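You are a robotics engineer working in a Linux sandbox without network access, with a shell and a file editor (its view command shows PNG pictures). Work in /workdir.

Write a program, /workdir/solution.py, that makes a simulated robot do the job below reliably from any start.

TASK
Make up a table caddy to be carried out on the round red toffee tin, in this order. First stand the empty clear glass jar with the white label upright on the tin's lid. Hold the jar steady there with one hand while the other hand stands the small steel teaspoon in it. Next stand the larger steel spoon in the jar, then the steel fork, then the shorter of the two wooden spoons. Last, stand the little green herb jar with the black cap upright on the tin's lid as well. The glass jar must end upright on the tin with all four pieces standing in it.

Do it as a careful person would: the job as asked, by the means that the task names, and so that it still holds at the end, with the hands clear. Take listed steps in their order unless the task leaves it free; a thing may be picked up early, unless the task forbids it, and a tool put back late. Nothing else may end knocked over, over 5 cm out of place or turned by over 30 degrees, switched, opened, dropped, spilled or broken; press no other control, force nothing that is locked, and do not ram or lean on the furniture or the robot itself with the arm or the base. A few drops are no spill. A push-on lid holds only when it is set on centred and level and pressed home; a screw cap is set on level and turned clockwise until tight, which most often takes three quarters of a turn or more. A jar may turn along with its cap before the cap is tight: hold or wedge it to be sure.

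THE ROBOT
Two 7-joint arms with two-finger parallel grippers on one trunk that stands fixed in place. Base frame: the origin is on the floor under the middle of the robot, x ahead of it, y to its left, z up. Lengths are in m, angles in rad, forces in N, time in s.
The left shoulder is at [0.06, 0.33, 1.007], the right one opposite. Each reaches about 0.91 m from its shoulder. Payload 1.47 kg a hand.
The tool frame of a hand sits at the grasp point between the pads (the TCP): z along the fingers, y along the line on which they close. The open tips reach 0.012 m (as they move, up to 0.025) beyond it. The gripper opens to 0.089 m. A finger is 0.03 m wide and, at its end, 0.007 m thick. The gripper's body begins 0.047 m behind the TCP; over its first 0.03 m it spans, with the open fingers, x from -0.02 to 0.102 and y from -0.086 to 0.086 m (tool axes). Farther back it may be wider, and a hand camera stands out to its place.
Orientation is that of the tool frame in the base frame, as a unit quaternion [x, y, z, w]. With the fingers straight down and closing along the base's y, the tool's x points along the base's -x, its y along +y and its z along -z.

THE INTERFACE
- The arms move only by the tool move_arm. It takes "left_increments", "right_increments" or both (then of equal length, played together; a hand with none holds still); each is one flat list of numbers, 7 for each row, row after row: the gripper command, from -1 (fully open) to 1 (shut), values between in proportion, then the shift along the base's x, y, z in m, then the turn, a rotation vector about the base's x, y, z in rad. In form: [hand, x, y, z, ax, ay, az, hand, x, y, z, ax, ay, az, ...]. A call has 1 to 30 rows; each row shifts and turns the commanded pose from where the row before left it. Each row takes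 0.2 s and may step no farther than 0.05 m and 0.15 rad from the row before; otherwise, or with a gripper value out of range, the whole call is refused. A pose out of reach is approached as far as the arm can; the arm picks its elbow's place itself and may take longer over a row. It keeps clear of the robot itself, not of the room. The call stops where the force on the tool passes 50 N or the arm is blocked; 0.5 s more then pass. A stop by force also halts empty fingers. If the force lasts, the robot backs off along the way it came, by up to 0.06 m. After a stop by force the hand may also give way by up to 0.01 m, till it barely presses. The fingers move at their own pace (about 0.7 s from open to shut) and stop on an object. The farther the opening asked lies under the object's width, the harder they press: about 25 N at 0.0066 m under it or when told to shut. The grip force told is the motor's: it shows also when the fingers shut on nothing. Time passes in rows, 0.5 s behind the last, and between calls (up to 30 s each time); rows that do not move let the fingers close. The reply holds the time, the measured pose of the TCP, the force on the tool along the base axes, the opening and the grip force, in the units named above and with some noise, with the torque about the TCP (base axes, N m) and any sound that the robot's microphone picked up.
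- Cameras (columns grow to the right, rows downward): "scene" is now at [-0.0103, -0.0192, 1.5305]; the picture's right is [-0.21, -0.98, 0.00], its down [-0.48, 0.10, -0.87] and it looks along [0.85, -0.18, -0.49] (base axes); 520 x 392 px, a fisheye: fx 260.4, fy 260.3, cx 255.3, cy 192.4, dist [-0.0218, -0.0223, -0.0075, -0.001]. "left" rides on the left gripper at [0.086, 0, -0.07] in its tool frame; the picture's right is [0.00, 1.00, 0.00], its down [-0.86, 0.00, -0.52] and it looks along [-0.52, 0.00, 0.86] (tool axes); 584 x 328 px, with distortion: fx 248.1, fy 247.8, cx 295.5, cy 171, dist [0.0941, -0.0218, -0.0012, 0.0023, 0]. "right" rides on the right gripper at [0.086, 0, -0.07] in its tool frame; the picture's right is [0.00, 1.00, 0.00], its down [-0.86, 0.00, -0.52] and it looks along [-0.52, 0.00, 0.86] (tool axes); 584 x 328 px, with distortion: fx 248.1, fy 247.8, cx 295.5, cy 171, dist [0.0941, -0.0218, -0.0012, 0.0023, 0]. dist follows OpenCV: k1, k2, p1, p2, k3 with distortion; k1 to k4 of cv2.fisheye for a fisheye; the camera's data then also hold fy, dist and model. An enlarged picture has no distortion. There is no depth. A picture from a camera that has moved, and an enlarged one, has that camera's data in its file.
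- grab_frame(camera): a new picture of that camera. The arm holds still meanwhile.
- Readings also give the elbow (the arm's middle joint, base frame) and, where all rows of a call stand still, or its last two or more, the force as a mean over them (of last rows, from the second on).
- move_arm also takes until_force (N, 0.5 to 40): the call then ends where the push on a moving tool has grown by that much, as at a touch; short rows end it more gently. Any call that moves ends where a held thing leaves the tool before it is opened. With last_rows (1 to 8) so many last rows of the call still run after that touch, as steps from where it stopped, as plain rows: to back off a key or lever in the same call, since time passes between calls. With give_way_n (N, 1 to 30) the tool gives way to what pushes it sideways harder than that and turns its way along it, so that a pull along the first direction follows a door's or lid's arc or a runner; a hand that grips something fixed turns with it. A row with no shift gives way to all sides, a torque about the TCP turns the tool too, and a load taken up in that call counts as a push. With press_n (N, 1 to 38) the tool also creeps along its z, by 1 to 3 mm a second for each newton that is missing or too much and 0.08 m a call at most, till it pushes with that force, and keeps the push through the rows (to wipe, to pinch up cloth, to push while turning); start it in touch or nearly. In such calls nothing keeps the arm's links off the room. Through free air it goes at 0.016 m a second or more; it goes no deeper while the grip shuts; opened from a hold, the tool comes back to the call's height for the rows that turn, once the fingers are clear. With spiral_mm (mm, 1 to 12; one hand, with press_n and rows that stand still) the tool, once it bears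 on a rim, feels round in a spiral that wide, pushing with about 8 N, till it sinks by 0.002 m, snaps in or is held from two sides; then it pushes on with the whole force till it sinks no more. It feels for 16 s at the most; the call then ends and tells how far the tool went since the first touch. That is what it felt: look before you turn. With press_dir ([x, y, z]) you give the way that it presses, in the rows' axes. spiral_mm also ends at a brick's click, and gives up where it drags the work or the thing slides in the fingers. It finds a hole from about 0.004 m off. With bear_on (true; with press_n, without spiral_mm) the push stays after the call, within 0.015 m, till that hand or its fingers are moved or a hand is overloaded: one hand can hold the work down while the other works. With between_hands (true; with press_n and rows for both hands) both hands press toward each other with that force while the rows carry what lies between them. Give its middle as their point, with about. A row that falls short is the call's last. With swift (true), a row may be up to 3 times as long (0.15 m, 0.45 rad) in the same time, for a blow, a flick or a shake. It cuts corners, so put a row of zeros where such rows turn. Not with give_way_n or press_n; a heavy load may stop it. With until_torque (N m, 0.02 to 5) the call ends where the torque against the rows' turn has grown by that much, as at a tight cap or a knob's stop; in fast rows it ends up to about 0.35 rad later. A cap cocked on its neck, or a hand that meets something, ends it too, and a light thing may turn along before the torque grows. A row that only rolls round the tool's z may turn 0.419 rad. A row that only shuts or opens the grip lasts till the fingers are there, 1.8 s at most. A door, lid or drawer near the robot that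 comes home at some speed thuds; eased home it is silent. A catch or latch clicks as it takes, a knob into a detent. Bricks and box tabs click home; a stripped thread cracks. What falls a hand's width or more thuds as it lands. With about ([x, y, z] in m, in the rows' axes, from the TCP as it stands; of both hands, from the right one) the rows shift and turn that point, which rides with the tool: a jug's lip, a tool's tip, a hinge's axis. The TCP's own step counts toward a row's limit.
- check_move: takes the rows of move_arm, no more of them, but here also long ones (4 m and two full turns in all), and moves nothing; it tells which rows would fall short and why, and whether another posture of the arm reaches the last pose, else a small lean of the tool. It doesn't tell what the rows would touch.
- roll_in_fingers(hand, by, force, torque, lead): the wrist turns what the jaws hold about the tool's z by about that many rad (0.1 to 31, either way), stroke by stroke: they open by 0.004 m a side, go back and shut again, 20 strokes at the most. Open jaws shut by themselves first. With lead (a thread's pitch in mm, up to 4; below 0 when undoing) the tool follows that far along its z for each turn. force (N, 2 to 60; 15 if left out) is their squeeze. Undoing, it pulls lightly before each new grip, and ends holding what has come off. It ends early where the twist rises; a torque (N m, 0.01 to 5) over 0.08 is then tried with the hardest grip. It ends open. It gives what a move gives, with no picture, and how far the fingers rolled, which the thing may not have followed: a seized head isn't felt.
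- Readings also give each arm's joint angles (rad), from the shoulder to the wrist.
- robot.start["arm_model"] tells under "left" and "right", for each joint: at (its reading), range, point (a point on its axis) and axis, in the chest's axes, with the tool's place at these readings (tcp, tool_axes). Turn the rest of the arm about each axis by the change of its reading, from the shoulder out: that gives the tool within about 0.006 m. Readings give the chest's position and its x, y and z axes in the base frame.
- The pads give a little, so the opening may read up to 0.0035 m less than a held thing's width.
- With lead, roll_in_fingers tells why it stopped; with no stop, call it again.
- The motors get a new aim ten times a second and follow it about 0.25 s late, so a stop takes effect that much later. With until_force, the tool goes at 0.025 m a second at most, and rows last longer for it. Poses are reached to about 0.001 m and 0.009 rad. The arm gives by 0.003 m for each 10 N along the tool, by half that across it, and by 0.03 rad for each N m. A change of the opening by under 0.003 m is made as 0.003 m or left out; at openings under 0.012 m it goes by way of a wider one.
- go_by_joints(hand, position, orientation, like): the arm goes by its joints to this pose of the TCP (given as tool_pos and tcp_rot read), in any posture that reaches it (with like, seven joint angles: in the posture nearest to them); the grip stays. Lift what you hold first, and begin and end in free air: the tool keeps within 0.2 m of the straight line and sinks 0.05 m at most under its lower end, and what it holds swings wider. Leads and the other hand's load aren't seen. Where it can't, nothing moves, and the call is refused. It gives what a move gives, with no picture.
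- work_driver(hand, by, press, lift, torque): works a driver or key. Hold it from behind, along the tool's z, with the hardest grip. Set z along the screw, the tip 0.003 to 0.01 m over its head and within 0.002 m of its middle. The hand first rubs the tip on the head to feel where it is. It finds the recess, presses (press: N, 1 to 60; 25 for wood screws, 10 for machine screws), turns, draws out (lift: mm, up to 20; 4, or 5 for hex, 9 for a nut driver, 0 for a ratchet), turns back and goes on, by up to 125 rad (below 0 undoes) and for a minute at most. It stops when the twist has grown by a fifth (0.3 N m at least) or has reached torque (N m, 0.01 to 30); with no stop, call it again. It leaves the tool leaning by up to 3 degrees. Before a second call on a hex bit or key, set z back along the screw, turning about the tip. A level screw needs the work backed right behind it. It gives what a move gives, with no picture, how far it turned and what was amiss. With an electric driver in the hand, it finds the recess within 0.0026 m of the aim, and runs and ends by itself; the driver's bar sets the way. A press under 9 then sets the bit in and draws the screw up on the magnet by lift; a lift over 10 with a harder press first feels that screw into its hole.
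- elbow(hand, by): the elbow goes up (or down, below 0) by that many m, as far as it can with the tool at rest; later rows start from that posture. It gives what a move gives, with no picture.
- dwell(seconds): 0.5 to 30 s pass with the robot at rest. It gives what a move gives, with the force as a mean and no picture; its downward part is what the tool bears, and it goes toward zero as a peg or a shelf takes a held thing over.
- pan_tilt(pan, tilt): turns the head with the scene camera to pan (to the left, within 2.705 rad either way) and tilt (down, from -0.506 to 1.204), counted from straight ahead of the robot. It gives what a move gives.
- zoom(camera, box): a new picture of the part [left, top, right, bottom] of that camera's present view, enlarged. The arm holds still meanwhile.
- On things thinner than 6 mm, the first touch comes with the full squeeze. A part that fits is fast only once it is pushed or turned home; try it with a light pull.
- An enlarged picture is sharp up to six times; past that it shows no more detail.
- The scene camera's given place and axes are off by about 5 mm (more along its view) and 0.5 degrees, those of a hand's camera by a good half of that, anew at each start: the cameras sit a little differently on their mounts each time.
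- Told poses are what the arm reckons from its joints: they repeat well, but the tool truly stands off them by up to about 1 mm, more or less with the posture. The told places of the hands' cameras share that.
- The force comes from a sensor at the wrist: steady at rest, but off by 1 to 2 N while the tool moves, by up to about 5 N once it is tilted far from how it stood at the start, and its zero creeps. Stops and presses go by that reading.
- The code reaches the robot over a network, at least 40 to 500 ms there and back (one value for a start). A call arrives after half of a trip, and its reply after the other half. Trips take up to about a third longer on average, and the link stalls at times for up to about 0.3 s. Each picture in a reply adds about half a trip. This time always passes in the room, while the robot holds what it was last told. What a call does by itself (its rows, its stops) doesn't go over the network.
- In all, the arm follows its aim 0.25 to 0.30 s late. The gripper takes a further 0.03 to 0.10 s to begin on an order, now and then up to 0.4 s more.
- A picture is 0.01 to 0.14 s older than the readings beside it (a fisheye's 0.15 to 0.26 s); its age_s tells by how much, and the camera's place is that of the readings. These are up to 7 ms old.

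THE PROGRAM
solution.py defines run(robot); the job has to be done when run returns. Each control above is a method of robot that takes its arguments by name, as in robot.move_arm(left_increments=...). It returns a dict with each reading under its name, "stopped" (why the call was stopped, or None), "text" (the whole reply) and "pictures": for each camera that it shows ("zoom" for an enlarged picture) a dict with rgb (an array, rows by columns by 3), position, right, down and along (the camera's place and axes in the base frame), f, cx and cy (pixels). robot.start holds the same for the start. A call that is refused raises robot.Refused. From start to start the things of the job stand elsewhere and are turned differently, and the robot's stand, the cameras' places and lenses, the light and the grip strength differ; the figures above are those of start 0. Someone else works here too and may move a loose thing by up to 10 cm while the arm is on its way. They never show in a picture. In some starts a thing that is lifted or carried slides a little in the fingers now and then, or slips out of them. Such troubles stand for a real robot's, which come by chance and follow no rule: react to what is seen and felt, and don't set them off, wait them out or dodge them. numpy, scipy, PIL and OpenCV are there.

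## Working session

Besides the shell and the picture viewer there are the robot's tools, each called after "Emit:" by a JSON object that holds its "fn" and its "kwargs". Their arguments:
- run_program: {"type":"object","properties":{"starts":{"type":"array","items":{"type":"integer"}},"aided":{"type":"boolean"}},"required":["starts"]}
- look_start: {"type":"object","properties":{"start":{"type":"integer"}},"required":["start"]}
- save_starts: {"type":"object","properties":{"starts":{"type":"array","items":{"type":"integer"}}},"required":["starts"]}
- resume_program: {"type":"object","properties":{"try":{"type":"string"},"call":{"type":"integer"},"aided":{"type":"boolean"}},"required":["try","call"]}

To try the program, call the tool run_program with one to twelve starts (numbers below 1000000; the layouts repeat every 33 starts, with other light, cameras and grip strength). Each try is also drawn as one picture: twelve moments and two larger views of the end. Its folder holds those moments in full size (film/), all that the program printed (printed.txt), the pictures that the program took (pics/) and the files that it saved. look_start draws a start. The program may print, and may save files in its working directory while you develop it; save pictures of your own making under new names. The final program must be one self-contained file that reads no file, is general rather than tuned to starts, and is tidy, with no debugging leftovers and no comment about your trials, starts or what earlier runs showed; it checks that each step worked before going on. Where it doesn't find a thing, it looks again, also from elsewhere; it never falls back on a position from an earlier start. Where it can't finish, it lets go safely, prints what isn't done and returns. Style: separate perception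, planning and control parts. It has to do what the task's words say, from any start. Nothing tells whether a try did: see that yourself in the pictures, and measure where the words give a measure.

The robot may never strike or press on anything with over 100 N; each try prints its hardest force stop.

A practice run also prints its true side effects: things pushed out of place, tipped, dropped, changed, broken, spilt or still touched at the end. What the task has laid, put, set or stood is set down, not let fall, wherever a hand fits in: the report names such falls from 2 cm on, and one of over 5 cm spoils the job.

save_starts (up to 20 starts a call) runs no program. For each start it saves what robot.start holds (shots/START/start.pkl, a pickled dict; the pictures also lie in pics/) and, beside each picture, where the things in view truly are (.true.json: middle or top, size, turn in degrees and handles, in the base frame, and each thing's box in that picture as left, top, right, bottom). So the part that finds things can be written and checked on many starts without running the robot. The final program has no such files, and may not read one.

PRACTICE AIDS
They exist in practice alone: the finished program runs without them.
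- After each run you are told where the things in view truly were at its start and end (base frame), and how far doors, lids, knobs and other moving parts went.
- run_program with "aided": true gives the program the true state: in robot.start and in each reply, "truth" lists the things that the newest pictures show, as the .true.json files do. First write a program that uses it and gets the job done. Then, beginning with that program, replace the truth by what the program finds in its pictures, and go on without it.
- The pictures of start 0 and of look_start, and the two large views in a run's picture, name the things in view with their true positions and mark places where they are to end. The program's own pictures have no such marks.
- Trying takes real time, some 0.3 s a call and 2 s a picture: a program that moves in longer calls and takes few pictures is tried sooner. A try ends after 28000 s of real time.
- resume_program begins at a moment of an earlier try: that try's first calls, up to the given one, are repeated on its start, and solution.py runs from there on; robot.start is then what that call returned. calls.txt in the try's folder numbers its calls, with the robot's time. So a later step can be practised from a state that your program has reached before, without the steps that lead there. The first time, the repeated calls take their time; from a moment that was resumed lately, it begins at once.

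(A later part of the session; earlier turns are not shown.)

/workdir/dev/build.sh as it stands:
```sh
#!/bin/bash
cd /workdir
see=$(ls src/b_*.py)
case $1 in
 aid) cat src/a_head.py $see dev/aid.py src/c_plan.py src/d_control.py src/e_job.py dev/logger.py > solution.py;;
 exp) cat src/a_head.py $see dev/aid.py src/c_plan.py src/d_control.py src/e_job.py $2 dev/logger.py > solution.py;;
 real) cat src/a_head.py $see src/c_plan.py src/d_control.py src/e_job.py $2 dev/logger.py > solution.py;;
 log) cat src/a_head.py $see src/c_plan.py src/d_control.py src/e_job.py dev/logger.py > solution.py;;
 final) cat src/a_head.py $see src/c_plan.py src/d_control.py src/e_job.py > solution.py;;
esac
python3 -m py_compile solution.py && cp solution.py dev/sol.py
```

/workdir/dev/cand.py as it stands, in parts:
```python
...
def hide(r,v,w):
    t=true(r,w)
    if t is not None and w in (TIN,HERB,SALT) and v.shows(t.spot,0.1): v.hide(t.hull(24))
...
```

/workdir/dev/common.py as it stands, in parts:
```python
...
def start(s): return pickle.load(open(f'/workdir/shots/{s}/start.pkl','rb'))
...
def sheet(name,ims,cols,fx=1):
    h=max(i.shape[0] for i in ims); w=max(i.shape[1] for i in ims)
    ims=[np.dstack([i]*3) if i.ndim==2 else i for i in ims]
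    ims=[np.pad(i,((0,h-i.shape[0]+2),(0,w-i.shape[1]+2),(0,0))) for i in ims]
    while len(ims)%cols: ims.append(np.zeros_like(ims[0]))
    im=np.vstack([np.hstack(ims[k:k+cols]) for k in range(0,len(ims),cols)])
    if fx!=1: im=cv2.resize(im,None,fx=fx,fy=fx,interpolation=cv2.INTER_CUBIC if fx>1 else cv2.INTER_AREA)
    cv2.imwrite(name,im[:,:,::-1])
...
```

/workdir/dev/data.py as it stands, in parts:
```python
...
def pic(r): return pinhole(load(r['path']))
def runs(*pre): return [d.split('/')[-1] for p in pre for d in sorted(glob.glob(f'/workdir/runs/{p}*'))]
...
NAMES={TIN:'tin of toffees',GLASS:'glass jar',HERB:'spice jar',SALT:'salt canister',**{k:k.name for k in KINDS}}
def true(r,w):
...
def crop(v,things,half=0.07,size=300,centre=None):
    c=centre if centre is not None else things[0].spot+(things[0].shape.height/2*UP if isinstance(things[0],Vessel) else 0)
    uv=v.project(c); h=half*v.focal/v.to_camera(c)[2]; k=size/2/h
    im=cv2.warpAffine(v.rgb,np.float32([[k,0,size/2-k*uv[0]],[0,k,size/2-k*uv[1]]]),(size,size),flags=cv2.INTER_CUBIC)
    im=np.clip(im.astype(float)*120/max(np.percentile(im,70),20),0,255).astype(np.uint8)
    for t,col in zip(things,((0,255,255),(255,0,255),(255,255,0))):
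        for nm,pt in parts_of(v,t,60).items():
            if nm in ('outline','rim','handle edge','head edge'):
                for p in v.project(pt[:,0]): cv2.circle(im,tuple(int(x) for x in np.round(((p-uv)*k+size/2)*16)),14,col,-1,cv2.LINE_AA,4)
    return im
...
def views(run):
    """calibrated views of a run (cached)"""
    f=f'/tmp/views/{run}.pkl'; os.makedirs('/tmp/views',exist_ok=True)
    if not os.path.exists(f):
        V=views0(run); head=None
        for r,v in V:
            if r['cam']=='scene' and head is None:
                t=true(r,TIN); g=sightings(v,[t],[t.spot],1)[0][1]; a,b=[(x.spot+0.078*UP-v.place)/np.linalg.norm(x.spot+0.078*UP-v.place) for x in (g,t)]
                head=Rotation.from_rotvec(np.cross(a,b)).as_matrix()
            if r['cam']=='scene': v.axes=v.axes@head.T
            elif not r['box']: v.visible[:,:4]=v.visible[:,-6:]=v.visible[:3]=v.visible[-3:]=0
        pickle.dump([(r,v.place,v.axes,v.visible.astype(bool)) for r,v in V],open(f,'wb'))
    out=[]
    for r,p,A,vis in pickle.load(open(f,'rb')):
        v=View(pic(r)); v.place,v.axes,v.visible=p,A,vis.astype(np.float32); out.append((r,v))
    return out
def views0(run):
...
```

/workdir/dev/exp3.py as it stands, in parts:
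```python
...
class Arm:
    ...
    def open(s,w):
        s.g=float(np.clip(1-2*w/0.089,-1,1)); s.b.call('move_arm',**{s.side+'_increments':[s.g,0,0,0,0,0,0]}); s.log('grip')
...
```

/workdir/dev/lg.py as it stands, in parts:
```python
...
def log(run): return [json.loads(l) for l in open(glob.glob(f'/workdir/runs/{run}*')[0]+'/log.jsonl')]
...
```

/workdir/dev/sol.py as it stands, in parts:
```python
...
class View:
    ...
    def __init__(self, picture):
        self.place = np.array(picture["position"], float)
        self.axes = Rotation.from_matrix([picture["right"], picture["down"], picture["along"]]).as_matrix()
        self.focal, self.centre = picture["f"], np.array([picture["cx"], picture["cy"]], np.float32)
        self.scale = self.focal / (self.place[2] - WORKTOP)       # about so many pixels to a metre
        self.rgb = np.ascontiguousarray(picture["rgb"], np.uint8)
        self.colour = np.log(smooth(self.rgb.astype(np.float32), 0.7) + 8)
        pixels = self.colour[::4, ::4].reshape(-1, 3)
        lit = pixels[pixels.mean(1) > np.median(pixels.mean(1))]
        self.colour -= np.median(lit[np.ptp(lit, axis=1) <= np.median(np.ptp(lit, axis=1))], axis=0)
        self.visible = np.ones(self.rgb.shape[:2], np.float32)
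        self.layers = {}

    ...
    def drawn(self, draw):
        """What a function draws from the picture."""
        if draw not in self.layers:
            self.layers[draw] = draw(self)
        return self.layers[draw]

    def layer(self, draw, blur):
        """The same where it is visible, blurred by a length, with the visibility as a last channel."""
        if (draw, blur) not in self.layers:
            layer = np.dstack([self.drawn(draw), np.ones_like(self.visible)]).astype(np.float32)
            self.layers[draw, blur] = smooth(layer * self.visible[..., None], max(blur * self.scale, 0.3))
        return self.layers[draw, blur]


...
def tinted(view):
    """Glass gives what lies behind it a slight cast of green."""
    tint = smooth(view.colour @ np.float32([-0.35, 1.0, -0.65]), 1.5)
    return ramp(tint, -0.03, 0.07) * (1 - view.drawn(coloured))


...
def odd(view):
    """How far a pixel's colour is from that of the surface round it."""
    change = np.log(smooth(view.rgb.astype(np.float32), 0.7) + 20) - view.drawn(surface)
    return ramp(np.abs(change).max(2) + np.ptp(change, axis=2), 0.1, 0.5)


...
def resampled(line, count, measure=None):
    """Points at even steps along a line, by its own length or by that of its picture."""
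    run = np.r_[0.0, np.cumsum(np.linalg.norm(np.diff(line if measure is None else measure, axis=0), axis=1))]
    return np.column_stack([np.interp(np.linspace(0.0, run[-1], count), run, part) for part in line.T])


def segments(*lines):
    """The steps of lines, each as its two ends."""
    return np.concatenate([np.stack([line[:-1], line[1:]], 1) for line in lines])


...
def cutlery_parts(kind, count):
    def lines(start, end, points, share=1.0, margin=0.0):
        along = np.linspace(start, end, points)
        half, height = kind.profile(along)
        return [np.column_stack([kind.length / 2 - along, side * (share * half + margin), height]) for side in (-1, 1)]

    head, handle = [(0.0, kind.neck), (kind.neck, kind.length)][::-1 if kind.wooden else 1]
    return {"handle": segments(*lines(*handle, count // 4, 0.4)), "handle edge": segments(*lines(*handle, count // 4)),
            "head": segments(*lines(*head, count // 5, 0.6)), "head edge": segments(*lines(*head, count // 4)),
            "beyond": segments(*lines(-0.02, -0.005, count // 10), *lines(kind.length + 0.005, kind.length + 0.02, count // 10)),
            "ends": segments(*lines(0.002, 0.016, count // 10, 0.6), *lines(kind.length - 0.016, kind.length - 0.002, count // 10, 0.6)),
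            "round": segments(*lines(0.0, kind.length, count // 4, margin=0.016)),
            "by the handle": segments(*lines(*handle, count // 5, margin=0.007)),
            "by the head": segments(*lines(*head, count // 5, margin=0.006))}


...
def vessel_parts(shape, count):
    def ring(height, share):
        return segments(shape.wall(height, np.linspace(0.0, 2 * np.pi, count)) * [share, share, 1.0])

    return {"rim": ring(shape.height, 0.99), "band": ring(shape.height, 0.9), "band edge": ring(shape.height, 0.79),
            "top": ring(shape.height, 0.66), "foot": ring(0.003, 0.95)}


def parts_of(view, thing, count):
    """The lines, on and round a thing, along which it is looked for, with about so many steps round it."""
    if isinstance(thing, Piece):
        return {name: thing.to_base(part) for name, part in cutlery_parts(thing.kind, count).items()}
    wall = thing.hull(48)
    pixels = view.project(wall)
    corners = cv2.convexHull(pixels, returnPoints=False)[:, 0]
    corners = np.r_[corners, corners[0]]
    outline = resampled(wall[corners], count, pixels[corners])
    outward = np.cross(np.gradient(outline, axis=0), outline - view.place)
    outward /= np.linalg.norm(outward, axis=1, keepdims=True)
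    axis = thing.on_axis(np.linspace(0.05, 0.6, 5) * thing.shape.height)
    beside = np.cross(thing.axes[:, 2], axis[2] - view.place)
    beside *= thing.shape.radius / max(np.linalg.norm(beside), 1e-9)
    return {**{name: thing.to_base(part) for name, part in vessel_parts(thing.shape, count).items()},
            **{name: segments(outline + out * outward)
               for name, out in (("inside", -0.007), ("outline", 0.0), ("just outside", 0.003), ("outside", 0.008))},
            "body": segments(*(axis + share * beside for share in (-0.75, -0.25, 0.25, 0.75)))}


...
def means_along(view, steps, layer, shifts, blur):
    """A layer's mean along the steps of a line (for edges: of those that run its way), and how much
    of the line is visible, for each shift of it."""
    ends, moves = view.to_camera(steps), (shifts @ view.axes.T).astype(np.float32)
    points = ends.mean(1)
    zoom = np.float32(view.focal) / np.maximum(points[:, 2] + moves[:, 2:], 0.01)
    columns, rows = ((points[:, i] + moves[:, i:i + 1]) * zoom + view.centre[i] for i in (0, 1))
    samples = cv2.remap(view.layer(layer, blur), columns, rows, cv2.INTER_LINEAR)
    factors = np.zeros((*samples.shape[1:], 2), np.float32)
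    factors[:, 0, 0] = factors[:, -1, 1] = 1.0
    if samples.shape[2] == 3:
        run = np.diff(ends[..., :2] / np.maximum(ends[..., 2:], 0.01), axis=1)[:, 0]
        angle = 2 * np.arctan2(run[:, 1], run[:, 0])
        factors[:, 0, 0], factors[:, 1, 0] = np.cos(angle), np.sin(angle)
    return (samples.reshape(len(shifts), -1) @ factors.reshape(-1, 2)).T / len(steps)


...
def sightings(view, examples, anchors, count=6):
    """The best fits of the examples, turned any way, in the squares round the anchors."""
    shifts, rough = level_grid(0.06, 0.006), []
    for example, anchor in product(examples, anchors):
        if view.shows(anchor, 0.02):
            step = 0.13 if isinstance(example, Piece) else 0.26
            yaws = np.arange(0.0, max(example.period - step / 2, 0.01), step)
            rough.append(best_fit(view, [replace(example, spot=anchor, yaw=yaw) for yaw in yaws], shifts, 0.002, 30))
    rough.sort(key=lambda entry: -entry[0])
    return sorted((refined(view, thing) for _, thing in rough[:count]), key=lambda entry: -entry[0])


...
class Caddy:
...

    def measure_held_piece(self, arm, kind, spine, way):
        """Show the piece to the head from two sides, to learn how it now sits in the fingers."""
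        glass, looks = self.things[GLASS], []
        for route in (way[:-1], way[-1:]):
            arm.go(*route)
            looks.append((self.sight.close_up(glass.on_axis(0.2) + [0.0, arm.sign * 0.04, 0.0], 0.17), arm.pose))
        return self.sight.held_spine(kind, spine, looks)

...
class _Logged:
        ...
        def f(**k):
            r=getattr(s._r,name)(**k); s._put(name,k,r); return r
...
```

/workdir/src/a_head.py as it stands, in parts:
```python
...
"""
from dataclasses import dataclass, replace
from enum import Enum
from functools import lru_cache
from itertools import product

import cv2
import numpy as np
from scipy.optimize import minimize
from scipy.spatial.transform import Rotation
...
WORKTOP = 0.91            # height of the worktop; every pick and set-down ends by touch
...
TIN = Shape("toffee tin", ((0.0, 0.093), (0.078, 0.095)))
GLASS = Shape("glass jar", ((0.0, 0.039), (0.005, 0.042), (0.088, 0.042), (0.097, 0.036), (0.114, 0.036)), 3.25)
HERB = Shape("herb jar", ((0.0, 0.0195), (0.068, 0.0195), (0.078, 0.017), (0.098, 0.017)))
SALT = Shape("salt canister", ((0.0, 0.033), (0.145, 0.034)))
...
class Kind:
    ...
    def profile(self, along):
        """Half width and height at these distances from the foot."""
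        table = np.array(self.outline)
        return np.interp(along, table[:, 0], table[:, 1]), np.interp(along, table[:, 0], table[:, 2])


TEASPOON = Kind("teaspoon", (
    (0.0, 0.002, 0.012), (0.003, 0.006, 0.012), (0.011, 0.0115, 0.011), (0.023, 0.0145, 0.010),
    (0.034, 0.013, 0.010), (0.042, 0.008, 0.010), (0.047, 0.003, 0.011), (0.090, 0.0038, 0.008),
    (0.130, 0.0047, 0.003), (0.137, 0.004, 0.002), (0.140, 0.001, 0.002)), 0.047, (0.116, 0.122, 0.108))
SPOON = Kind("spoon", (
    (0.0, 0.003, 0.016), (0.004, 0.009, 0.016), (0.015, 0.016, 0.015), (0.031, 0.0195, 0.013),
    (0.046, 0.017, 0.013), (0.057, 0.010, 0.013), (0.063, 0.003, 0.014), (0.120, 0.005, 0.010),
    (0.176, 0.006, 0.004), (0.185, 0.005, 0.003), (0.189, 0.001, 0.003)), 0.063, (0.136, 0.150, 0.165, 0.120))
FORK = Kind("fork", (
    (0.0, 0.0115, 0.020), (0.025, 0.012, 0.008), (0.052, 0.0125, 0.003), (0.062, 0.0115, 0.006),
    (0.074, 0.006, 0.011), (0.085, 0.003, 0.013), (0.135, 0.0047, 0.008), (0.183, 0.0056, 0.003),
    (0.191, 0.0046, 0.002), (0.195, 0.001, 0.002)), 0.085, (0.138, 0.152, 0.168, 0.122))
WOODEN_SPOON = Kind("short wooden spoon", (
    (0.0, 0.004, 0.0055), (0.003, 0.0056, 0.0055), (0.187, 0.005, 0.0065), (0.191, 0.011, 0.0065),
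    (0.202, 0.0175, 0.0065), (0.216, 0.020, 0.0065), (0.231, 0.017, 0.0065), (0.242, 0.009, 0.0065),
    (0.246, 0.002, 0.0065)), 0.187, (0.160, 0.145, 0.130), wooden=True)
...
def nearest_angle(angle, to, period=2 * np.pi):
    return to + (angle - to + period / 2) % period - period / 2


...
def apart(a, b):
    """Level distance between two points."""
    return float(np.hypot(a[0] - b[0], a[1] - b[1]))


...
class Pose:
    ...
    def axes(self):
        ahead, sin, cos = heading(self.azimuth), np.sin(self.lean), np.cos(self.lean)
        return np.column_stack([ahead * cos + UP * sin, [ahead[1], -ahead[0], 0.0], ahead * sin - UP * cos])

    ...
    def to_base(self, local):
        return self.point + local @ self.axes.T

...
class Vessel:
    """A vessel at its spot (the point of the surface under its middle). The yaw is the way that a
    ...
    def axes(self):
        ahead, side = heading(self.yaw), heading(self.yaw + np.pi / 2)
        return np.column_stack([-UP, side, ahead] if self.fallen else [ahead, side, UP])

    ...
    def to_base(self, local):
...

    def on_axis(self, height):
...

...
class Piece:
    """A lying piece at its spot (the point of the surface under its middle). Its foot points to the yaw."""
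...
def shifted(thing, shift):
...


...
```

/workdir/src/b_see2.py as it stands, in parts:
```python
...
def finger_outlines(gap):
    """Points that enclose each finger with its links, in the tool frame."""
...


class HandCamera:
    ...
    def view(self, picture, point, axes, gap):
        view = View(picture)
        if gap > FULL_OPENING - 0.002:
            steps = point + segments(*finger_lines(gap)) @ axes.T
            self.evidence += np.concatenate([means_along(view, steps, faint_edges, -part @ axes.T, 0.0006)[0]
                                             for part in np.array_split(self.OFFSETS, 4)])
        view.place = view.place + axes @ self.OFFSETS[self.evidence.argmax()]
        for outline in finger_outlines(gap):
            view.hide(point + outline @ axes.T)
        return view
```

View /workdir/dev/v.png

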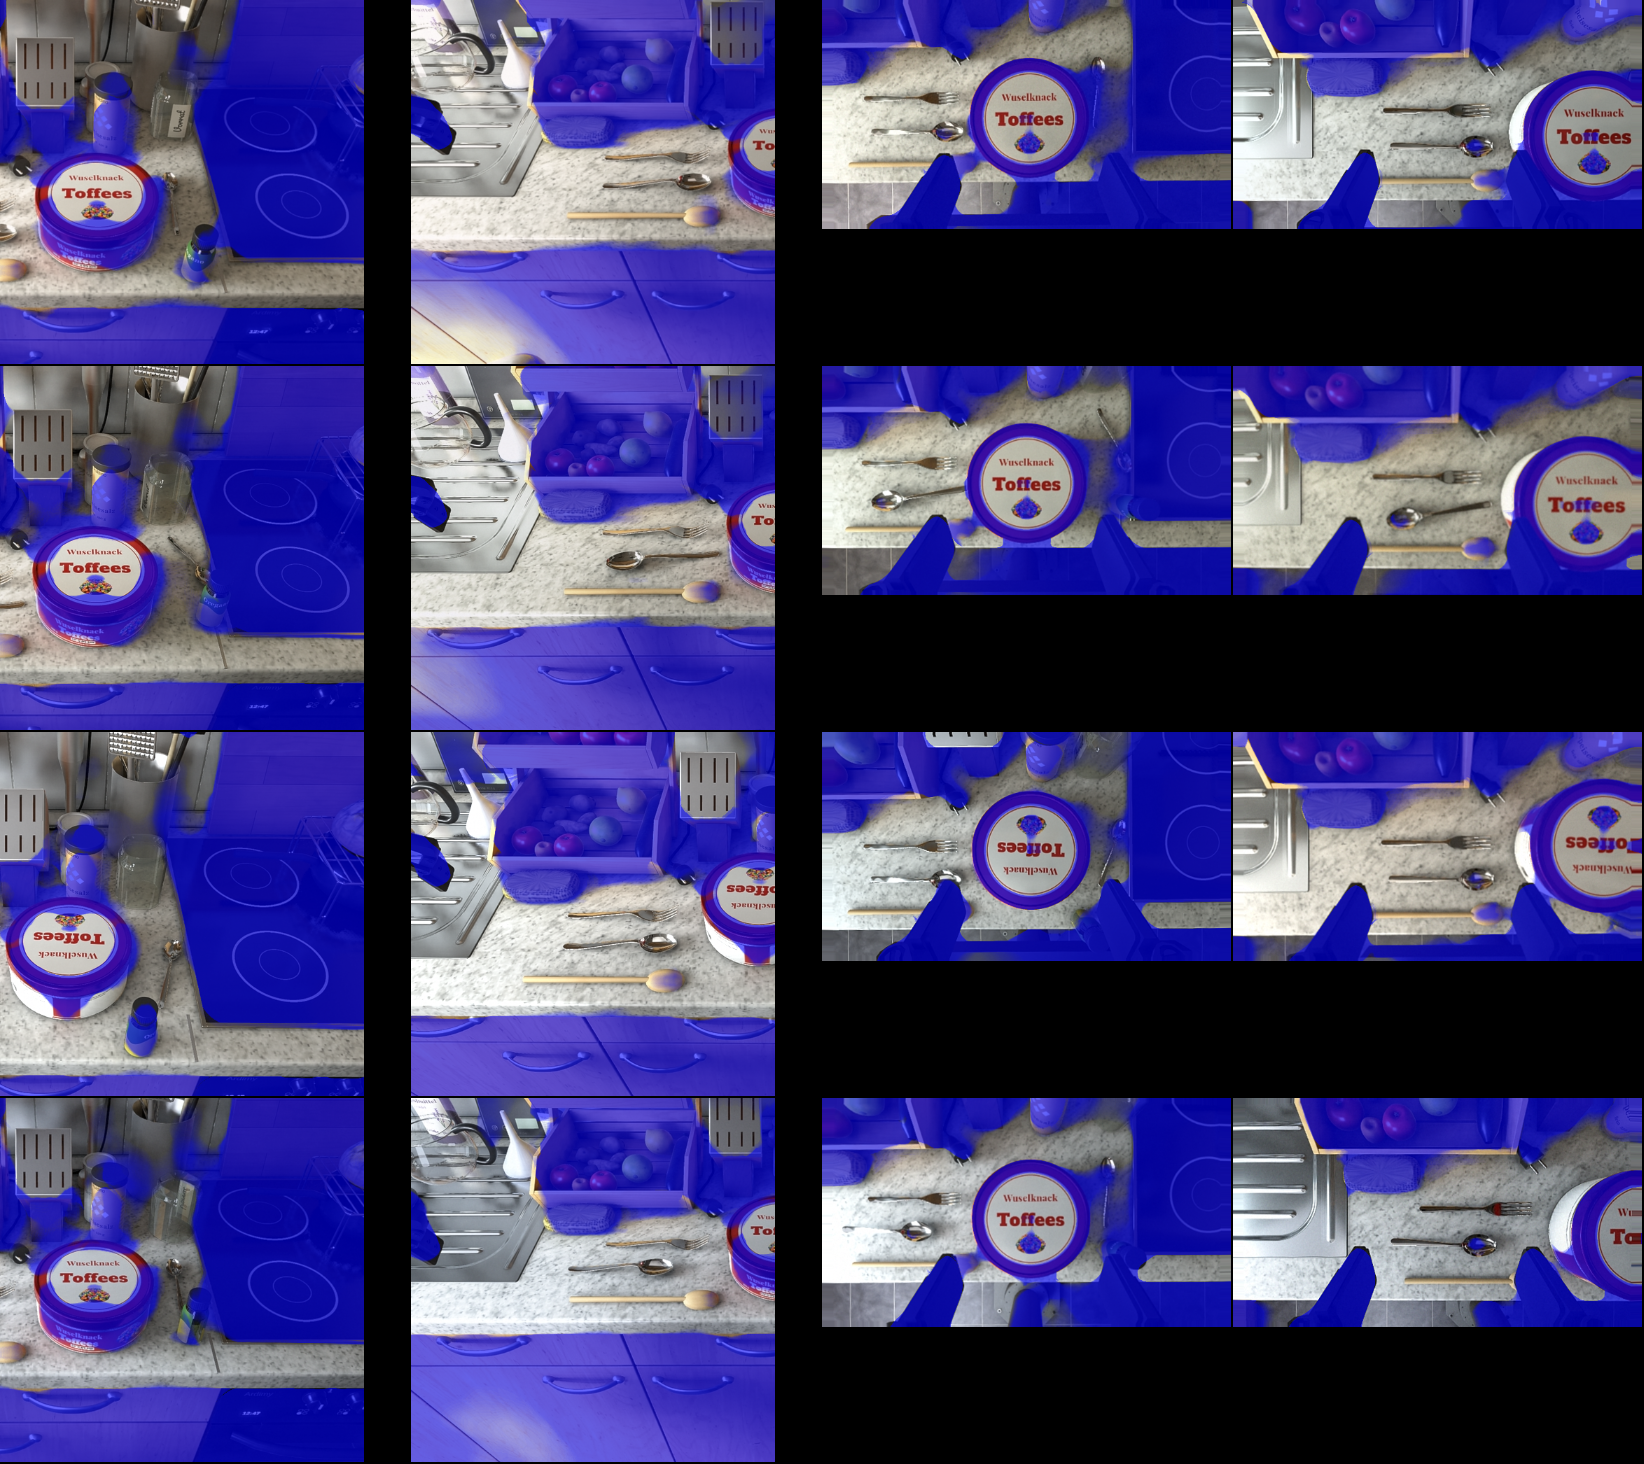

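```bash
cd /workdir; cp -r src /tmp/src_old; cat > src/b_see.py <<'E'

# ======================================================================================
# Perception: pictures and their layers
# ======================================================================================


def smooth(image, sigma):
    return cv2.GaussianBlur(image, (0, 0), sigma)


def ramp(values, low, high):
    return np.clip((values - low) / (high - low), 0.0, 1.0)


class View:
    """An enlarged, and so undistorted, picture with its camera. A view from the head may have an
    earlier one of the same scene to be compared with."""

    def __init__(self, picture, earlier=None):
        self.place = np.array(picture["position"], float)
        self.axes = Rotation.from_matrix([picture["right"], picture["down"], picture["along"]]).as_matrix()
        self.focal, self.centre = picture["f"], np.array([picture["cx"], picture["cy"]], np.float32)
        self.scale = self.focal / (self.place[2] - WORKTOP)       # about so many pixels to a metre
        self.rgb = np.ascontiguousarray(picture["rgb"], np.uint8)
        self.colour = np.log(smooth(self.rgb.astype(np.float32), 0.7) + 8)
        pixels = self.colour[::4, ::4].reshape(-1, 3)
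        lit = pixels[pixels.mean(1) > np.median(pixels.mean(1))]
        self.white = np.median(lit[np.ptp(lit, axis=1) <= np.median(np.ptp(lit, axis=1))], axis=0)
        self.colour -= self.white
        self.earlier = earlier
        self.visible = np.ones(self.rgb.shape[:2], np.float32)
        self.drawings, self.layers = {}, {}

    def to_camera(self, points):
        return ((points - self.place) @ self.axes.T).astype(np.float32)

    def project(self, points):
        seen = self.to_camera(points)
        return seen[..., :2] * (self.focal / np.maximum(seen[..., 2:], 0.01)) + self.centre

    def shows(self, point, margin=0.0):
        half = np.array(self.visible.shape[::-1]) / 2
        return bool(np.all(np.abs(self.project(point) - half) < half + margin * self.scale))

    def without(self, *hulls):
        """The same view, with what lies within the outline of each set of points left out of account."""
        view = copy(self)
        view.visible, view.layers = self.visible.copy(), {}
        for hull in hulls:
            if self.to_camera(hull)[:, 2].min() > 0.01:
                outline = cv2.convexHull(np.round(self.project(hull)).astype(np.int32))
                cv2.fillConvexPoly(view.visible, outline, 0.0)
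                cv2.polylines(view.visible, [outline], True, 0.0, 5)
        return view

    def drawn(self, draw):
        """What a function draws from the picture."""
        if draw not in self.drawings:
            self.drawings[draw] = draw(self)
        return self.drawings[draw]

    def layer(self, draw, blur):
        """The same where it is visible, blurred by a length, with the visibility as a last channel."""
        if (draw, blur) not in self.layers:
            layer = np.dstack([self.drawn(draw), np.ones_like(self.visible)]).astype(np.float32)
            self.layers[draw, blur] = smooth(layer * self.visible[..., None], max(blur * self.scale, 0.3))
        return self.layers[draw, blur]


def structure(view):
    """The direction of edges as a doubled angle, in which a step up counts like a step down, and their strength."""
    across, down = (cv2.Scharr(view.colour, -1, *order) / 32 for order in ((1, 0), (0, 1)))
    parts = down ** 2 - across ** 2, -2 * across * down, down ** 2 + across ** 2
    return smooth(np.dstack([part.mean(2) for part in parts]), 0.8)


def edges(view, least=0.06):
    tensor = view.drawn(structure)
    return tensor[..., :2] / (tensor[..., 2:] + least ** 2)


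def faint_edges(view):
    return edges(view, 0.025)


def busy(view):
    strength = view.drawn(structure)[..., 2]
    return strength / (strength + 0.1 ** 2)


def red(view):
    r, g, b = cv2.split(view.colour)
    return ramp(r - np.maximum(g, b), 0.1, 1.0) * ramp(g - b, 0.6, 0.3)


def green(view):
    r, g, b = cv2.split(view.colour)
    return ramp(g - b, 0.15, 0.45) * ramp(g - r, -0.2, -0.05)


def tan(view):
    r, g, b = cv2.split(view.colour)
    return ramp(r - b, 0.15, 0.45) * ramp(r - g, 0.6, 0.45) * ramp(r - g, 0.02, 0.1)


def coloured(view):
    return ramp(np.ptp(view.colour, axis=2), 0.15, 0.45)


def dark(view):
    return ramp(view.colour.max(2), -0.4, -0.9)


def tinted(view):
    """Glass gives what lies behind it a slight cast of green."""
    tint = smooth(view.colour @ np.float32([-0.35, 1.0, -0.65]), 1.5)
    return ramp(tint, -0.03, 0.07) * (1 - view.drawn(coloured))


def surface(view):
    """The picture without the things that are narrower than two fingers."""
    window = min(int(0.03 * view.scale), 60) * 2 + 1
    return np.log(cv2.medianBlur(view.rgb, window).astype(np.float32) + 8) - view.white


def odd(view):
    """How far a pixel's colour is from that of the surface round it."""
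    change = view.colour - view.drawn(surface)
    return ramp(np.abs(change).max(2) + np.ptp(change, axis=2), 0.12, 0.6)


def off_worktop(view):
    """The worktop is light and grey, unlike the hob and what stands at the back."""
    base = view.drawn(surface)
    return np.maximum(ramp(np.ptp(base, axis=2), 0.15, 0.35), ramp(base.mean(2), -0.7, -1.0))


def changed(view):
    """Where the picture differs from the earlier one by more than grain and soft shadows."""
    now, then = (np.log(smooth(each.rgb.astype(np.float32), 1.0) + 25) for each in (view, view.earlier))
    change = now - then
    change -= np.median(change[::4, ::4], axis=(0, 1))
    return ramp(np.abs(change).max(2), 0.06, 0.2)


def cluttered(view):
    """Where the head sees something other than worktop, and has done so from the start."""
    if view.earlier is None:
        return np.zeros_like(view.visible)
    return view.drawn(off_worktop) * ramp(smooth(view.drawn(changed), 0.004 * view.scale), 0.25, 0.1)


# ======================================================================================
# Perception: how the things look
# ======================================================================================


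def resampled(line, count, measure=None):
    """Points at even steps along a line, by its own length or by that of its picture."""
    run = np.r_[0.0, np.cumsum(np.linalg.norm(np.diff(line if measure is None else measure, axis=0), axis=1))]
    return np.column_stack([np.interp(np.linspace(0.0, run[-1], count), run, part) for part in line.T])


def segments(*lines):
    """The steps of lines, each as its two ends."""
    return np.concatenate([np.stack([line[:-1], line[1:]], 1) for line in lines])


@lru_cache(maxsize=None)
def cutlery_parts(kind, count):
    def lines(spans, points, share=1.0, margin=0.0):
        along = np.array([np.linspace(*span, count // points) for span in spans])
        half, height = kind.profile(along)
        return segments(*(line for side in (-1, 1) for line in
                          np.stack([kind.length / 2 - along, side * (share * half + margin), height], -1)))

    end = kind.length
    head, handle = ([(0.0, kind.neck)], [(kind.neck, end)])[::-1 if kind.wooden else 1]
    return {"handle": lines(handle, 4, 0.4), "handle edge": lines(handle, 4), "by the handle": lines(handle, 5, 1, 0.007),
            "head": lines(head, 5, 0.6), "head edge": lines(head, 4), "by the head": lines(head, 5, 1, 0.006),
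            "ends": lines([(0.002, 0.016), (end - 0.016, end - 0.002)], 10, 0.6),
            "beyond": lines([(-0.02, -0.005), (end + 0.005, end + 0.02)], 10),
            "body": lines([(0.0, end)], 4, 0.4), "round": lines([(0.0, end)], 4, 1, 0.016)}


@lru_cache(maxsize=None)
def vessel_parts(shape, count):
    def ring(height, share):
        return segments(shape.wall(height, np.linspace(0.0, 2 * np.pi, count)) * [share, share, 1.0])

    return {"rim": ring(shape.height, 0.99), "band": ring(shape.height, 0.9), "band edge": ring(shape.height, 0.79),
            "top": ring(shape.height, 0.66), "foot": ring(0.003, 0.95)}


def parts_of(view, thing, count):
    """The lines, on and round a thing, along which it is looked for, with about so many steps round it."""
    if isinstance(thing, Piece):
        return {name: thing.to_base(part) for name, part in cutlery_parts(thing.kind, count).items()}
    wall = thing.hull(48)
    pixels = view.project(wall)
    corners = cv2.convexHull(pixels, returnPoints=False)[:, 0]
    corners = np.r_[corners, corners[0]]
    outline = resampled(wall[corners], count, pixels[corners])
    outward = np.cross(np.gradient(outline, axis=0), outline - view.place)
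    outward /= np.maximum(np.linalg.norm(outward, axis=1, keepdims=True), 1e-12)
    axis = thing.on_axis(np.linspace(0.05, 0.6, 5) * thing.shape.height)
    beside = np.cross(thing.axes[:, 2], axis[2] - view.place)
    beside *= thing.shape.radius / max(np.linalg.norm(beside), 1e-9)
    return {**{name: thing.to_base(part) for name, part in vessel_parts(thing.shape, count).items()},
            **{name: segments(outline + out * outward)
               for name, out in (("inside", -0.007), ("outline", 0.0), ("just outside", 0.003), ("outside", 0.008))},
            "body": segments(*(axis + share * beside for share in (-0.75, -0.25, 0.25, 0.75)))}


# A cue is a part, a layer, a weight, and the layer's level there that speaks neither for nor against the thing.
SPOON_CUES = (("handle edge", faint_edges, 8, 0.49), ("handle", faint_edges, 3, 0.48),
              ("head edge", faint_edges, 6, 0.44), ("head", faint_edges, -7, 0.3), ("head", busy, 14, 0.54),
              ("ends", busy, 10, 0.47), ("ends", odd, 4, 0.55), ("beyond", busy, -11, 0.2),
              ("round", edges, -8, 0.04), ("round", busy, -9, 0.13), ("body", cluttered, -25, 0.0))
CUES = {
    TIN: (("band", red, 12, 0.5), ("top", red, -6, 0.3), ("band edge", edges, 4, 0.3), ("outline", edges, 4, 0.3)),
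    GLASS: (("outline", faint_edges, 12, 0.4), ("just outside", faint_edges, -8, 0.1), ("rim", faint_edges, 7, 0.3),
            ("foot", faint_edges, 3, 0.1), ("inside", tinted, 4, 0.5), ("outside", tinted, -4, 0.4)),
    HERB: (("body", green, 8, 0.3), ("outside", green, -10, 0.1), ("top", dark, 4, 0.7), ("top", green, -4, 0.1),
           ("outline", edges, 8, 0.3), ("just outside", edges, -4, 0.1), ("rim", edges, 3, 0.2)),
    SALT: (("body", tan, 8, 0.5), ("outside", tan, -8, 0.2), ("top", tan, -6, 0.2), ("outline", edges, 10, 0.3),
           ("rim", edges, 6, 0.4)),
    TEASPOON: SPOON_CUES,
    SPOON: SPOON_CUES,
    FORK: (("handle edge", faint_edges, 3, 0.54), ("handle", faint_edges, 5, 0.55), ("handle", coloured, 6, 0.16),
           ("head edge", faint_edges, 8, 0.58), ("head", faint_edges, 4, 0.5), ("ends", faint_edges, 9, 0.47),
           ("ends", busy, 3, 0.45), ("ends", odd, 3, 0.46), ("beyond", busy, -4, 0.22), ("round", edges, -5, 0.04),
           ("round", busy, -5, 0.11), ("body", cluttered, -25, 0.0)),
    WOODEN_SPOON: (("handle edge", edges, 4, 0.3), ("head edge", edges, 4, 0.3), ("head", tan, 6, 0.5),
                   ("handle", tan, 6, 0.5), ("by the handle", tan, -6, 0.2), ("by the head", tan, -6, 0.2),
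                   ("body", cluttered, -10, 0.0))}

# ======================================================================================
# Perception: finding the things
# ======================================================================================


def means_along(view, steps, layer, shifts, blur):
    """A layer's mean along the steps of a line (for edges: of those that run its way), and how much
    of the line is visible, for each shift of it."""
    ends, moves = view.to_camera(steps), (shifts @ view.axes.T).astype(np.float32)
    points = ends.mean(1)
    zoom = np.float32(view.focal) / np.maximum(points[:, 2] + moves[:, 2:], 0.01)
    columns, rows = ((points[:, i] + moves[:, i:i + 1]) * zoom + view.centre[i] for i in (0, 1))
    samples = cv2.remap(view.layer(layer, blur), columns, rows, cv2.INTER_LINEAR)
    factors = np.zeros((*samples.shape[1:], 2), np.float32)
    factors[:, 0, 0] = factors[:, -1, 1] = 1.0
    if samples.shape[2] == 3:
        run = np.diff(ends[..., :2] / np.maximum(ends[..., 2:], 0.01), axis=1)[:, 0]
        angle = 2 * np.arctan2(run[:, 1], run[:, 0])
        factors[:, 0, 0], factors[:, 1, 0] = np.cos(angle), np.sin(angle)
    return (samples.reshape(len(shifts), -1) @ factors.reshape(-1, 2)).T / len(steps)


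def ratings(view, things, shifts, blur, count):
    """How much the picture speaks for each thing at each shift of it. What is hidden counts for nothing."""
    table = np.zeros((len(things), len(shifts)))
    for row, thing in zip(table, things):
        parts = parts_of(view, thing, count)
        for part, layer, weight, level in CUES[thing.what]:
            mean, visible = means_along(view, parts[part], layer, shifts, blur)
            row += weight * (mean - level * visible)
    return table


@lru_cache(maxsize=None)
def level_grid(reach, step):
    offsets = np.arange(-round(reach / step), round(reach / step) + 1) * step
    return np.array([(x, y, 0.0) for x in offsets for y in offsets])


class Fit(NamedTuple):
    rating: float
    thing: object


def best_of(fits):
    return max(fits, key=lambda fit: fit.rating, default=Fit(-np.inf, None))


def best_in(table, things, shifts):
    which, shift = np.unravel_index(table.argmax(), table.shape)
    return Fit(float(table[which, shift]), shifted(things[which], shifts[shift]))


def refined(view, thing, reach=0.008, turning=True):
    """The best fit near a thing's place and yaw."""
    turns = np.linspace(-1.0, 1.0, 7) if thing.period and turning else np.zeros(1)
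    swing = 0.1 if isinstance(thing, Piece) else 0.25
    for step, blur, share in ((0.002, 0.0012, 1.0), (0.001, 0.0006, 0.4), (0.0004, 0.0006, 0.15)):
        turned, shifts = [replace(thing, yaw=thing.yaw + turn) for turn in swing * share * turns], level_grid(reach, step)
        fit = best_in(ratings(view, turned, shifts, blur, 120), turned, shifts)
        thing, reach = fit.thing, 2 * step
    return fit


def confirmed(views, thing):
    """A thing's rating summed over the views, each of which may be off by a little, at its place in the best one."""
    fits = [refined(view, thing) for view in views if view.shows(thing.spot, 0.05)]
    return Fit(sum(fit.rating for fit in fits), best_of(fits).thing or thing)


def sightings(views, examples, anchors, count=4):
    """The best fits of the examples, turned any way, in the squares round the anchors."""
    shifts, rough = level_grid(0.06, 0.006), []
    for example, anchor in product(examples, anchors):
        step = 0.13 if isinstance(example, Piece) else 0.26
        things = [replace(example, spot=anchor, yaw=yaw) for yaw in np.arange(0.0, max(example.period - step / 2, 0.01), step)]
        tables = [ratings(view, things, shifts, 0.002, 30) for view in views if view.shows(anchor, 0.03)]
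        if tables:
            side = round(len(shifts) ** 0.5)
            lenient = [maximum_filter(table.reshape(-1, side, side), (1, 3, 3)).reshape(table.shape) for table in tables]
            rough.append(best_in(0.7 * sum(lenient) + 0.3 * sum(tables), things, shifts))
    return [confirmed(views, fit.thing) for fit in sorted(rough, key=lambda fit: -fit.rating)[:count]]
E
python3 - <<'E'
s=open('/workdir/src/a_head.py').read()
s=s.replace("from dataclasses import","from copy import copy\nfrom dataclasses import").replace("from itertools import product\n","from itertools import combinations, product\nfrom typing import NamedTuple\n").replace("from scipy.optimize import minimize","from scipy.ndimage import maximum_filter")
open('/workdir/src/a_head.py','w').write(s)
s=open('/workdir/src/b_see2.py').read()
s=s.replace("""        for outline in finger_outlines(gap):
            view.hide(point + outline @ axes.T)
        return view""","""        return view.without(*(point + outline @ axes.T for outline in finger_outlines(gap)))""")
open('/workdir/src/b_see2.py','w').write(s)
s=open('/workdir/dev/data.py').read()
s=s.replace("""        v=View(pic(r)); v.place,v.axes,v.visible=p,A,vis.astype(np.float32); out.append((r,v))""","""        v=View(pic(r)); v.place,v.axes,v.visible=p,A,vis.astype(np.float32); out.append((r,v))
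        if r['cam']=='scene': v.earlier=next(w for q,w in out if q['cam']=='scene' and q['box']==r['box'])""").replace("sightings(v,[t],[t.spot],1)","sightings([v],[t],[t.spot],1)")
open('/workdir/dev/data.py','w').write(s)
E
dev/build.sh aid; cd dev; cat > multi.py <<'E'
"""multi-view search on the picture-collection runs"""
import os; os.environ['OMP_NUM_THREADS']='1'; os.environ['OPENBLAS_NUM_THREADS']='1'
from data import *
import time,multiprocessing as mp
cv2.setNumThreads(1)
NEAR=[np.array([x,y,WORKTOP]) for x in (0.38,0.5,0.62) for y in np.arange(-0.36,0.4,0.12)]
ALL=[np.array([x,y,WORKTOP]) for x in (0.38,0.5,0.62,0.74) for y in np.arange(-0.48,0.4,0.12)]
def same(t,f,tol=0.014):
    if t is None or apart(t.spot,f.spot)>tol: return False
    return abs(nearest_angle(f.yaw-t.yaw,0))<0.2 if isinstance(t,Piece) else t.fallen==f.fallen
def job(run):
    V=views(run); out=[]; r=V[1][0]
    for w,idx in ((TEASPOON,(0,1)),(TEASPOON,(0,1,7)),(SPOON,(0,1,9)),(FORK,(0,1,9)),(WOODEN_SPOON,(0,1,9)),(GLASS,(4,)),(GLASS,(0,4)),(HERB,(0,1)),(HERB,(0,1,7))):
        if sys.argv[1:] and w.name not in sys.argv[1:]: continue
        vs=[V[i][1].without(*(true(V[max(i,1)][0],o).hull(24) for o in (TIN,HERB,SALT) if o is not w)) for i in idx]; t=true(r,w); t0=time.time()
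        C=sightings(vs,[Piece(w,t.spot,0) if isinstance(w,Kind) else Vessel(w,t.spot)],NEAR if isinstance(w,Kind) else ALL,6)
        on=lambda f:[NAMES[o][:5] for o in NAMES if true(r,o) is not None and apart(true(r,o).spot,f.spot)<0.06]
        out.append(((w.name,idx),run[9:],time.time()-t0,best_of([c for c in C if same(t,c.thing)]),[(c.rating,np.round(c.thing.spot[:2],2).tolist(),on(c.thing)) for c in C if not same(t,c.thing)],t))
    return out
if __name__=='__main__':
    with mp.Pool(2) as p: O=sum(p.map(job,runs('011'),1),[])
    for key in dict.fromkeys(o[0] for o in O):
        L=[o for o in O if o[0]==key]; F=sorted([(*f,o[1]) for o in L for f in o[4]],key=lambda f:-f[0])
        print(key,'t%.1f'%np.mean([o[2] for o in L]),'T',*['%.1f'%q for q in sorted(o[3].rating for o in L)],'err',np.round([max(1e3*apart(o[3].thing.spot,o[5].spot) for o in L if o[3].thing)]),'\n    F',*['%.1f@%s/%s'%(f[0],f[1],f[3]) for f in F if not f[2]][:4],'| on',*['%.1f:%s/%s'%(f[0],f[2],f[3]) for f in F if f[2]][:4])
E
time python3 multi.py
```

```text
('teaspoon', (0, 1)) t2.3 T -inf -inf -inf 3.4 4.2 5.0 5.2 5.3 6.1 6.7 7.0 9.3 err [4.] 
    F 7.2@[0.46, 0.05]/48 6.3@[0.55, 0.42]/65 5.8@[0.5, 0.42]/56 5.2@[0.5, 0.42]/38 | on 9.2:['spoon']/43 9.0:['spoon']/43 8.3:['spoon']/48 8.1:['spoon']/59
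('teaspoon', (0, 1, 7)) t3.2 T -inf -inf 8.0 8.1 8.7 10.7 12.9 13.9 14.0 15.3 15.7 17.4 err [3.] 
    F 11.7@[0.44, 0.16]/50 11.7@[0.44, 0.16]/50 10.0@[0.49, 0.11]/59 9.6@[0.5, 0.11]/56 | on 12.1:['spoon']/59 12.0:['spoon']/38 11.4:['spoon']/43 11.1:['spoon']/50
('spoon', (0, 1, 9)) t3.2 T 18.2 22.0 22.4 22.9 23.5 23.7 24.1 24.4 25.4 26.0 26.4 27.9 err [4.] 
    F 11.7@[0.48, 0.06]/56 11.7@[0.48, 0.06]/56 10.9@[0.44, 0.12]/50 10.9@[0.44, 0.12]/50 | on 10.9:['fork']/65 10.4:['fork']/50 9.4:['fork']/62 4.8:['teasp']/56
('fork', (0, 1, 9)) t3.5 T 18.1 18.6 21.0 22.0 22.4 23.3 23.5 24.0 24.2 24.9 25.5 26.4 err [4.] 
    F 12.1@[0.46, 0.08]/48 11.6@[0.4, 0.29]/43 10.6@[0.4, 0.29]/59 9.9@[0.4, 0.29]/48 | on 17.5:['short']/43 17.1:['spoon', 'short']/53 16.9:['short']/45 15.6:['short']/65
('short wooden spoon', (0, 1, 9)) t2.0 T 10.2 13.4 13.7 13.8 15.2 15.3 15.6 15.9 16.0 16.0 16.8 17.9 err [7.] 
    F 10.0@[0.39, 0.01]/43 9.2@[0.4, 0.01]/36 9.2@[0.4, 0.01]/59 9.1@[0.4, 0.01]/48 | on 5.3:['short']/45 4.6:['short']/41 4.5:['short']/50 4.1:['short']/62
('glass jar', (4,)) t0.5 T 3.7 4.6 5.5 5.6 5.8 5.9 6.3 6.5 6.7 7.0 7.1 7.8 err [5.] 
    F 2.4@[0.77, -0.34]/36 2.3@[0.69, 0.01]/50 2.3@[0.74, -0.03]/38 2.2@[0.79, -0.04]/65 | on 0.6:['spoon', 'fork']/41
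('glass jar', (0, 4)) t0.9 T -inf -inf 6.9 7.2 8.6 9.0 9.7 9.9 9.9 10.7 12.0 12.1 err [5.] 
    F 1.4@[0.46, 0.08]/50 1.3@[0.64, 0.2]/38 1.2@[0.79, 0.2]/38 1.0@[0.42, -0.01]/53 | on 1.2:['spoon', 'fork']/56 1.0:['spoon', 'short']/38 0.9:['tin o']/62 0.8:['spoon', 'short']/43
('herb jar', (0, 1)) t0.2 T 8.0 8.0 8.8 9.7 9.8 10.0 10.1 10.4 10.5 11.0 11.3 11.8 err [4.] 
    F 4.9@[0.79, 0.29]/65 4.9@[0.79, 0.29]/65 4.5@[0.73, 0.28]/36 4.0@[0.73, 0.28]/48 | on 1.8:['salt ']/41 0.9:['salt ']/48 0.8:['salt ']/59
('herb jar', (0, 1, 7)) t0.3 T 14.0 14.6 15.0 16.0 16.1 16.1 16.1 16.2 16.7 16.8 17.0 17.2 err [4.] 
    F 4.9@[0.79, 0.29]/65 4.9@[0.79, 0.29]/65 4.6@[0.51, 0.09]/62 4.5@[0.73, 0.28]/36 | on 1.5:['salt ']/48 1.4:['salt ']/48 1.4:['salt ']/59 1.4:['salt ']/59
real	1m39.268s
user	3m12.465s
sys	0m2.789s
```

```bash
cd /workdir/dev; cat > /tmp/t2.py <<'E'
from data import *
ims=[]
for run in ('010_start3','010_start19'):
    R=[(r,v) for r,v in views(run) if 'measure_held_piece' in r['fn']]
    for (a,va),(b,vb) in list(zip(R[::2],R[1::2]))[:4 if run.endswith('3') else 2]:
        if a['box']!=b['box']: continue
        vb.earlier=va; ims+=[va.rgb,vb.rgb,(255*changed(vb)).astype(np.uint8)]
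sheet('/workdir/dev/v.png',ims,6,fx=0.6)
E
python3 - < /tmp/t2.py && echo ok
```

```text
ok
```

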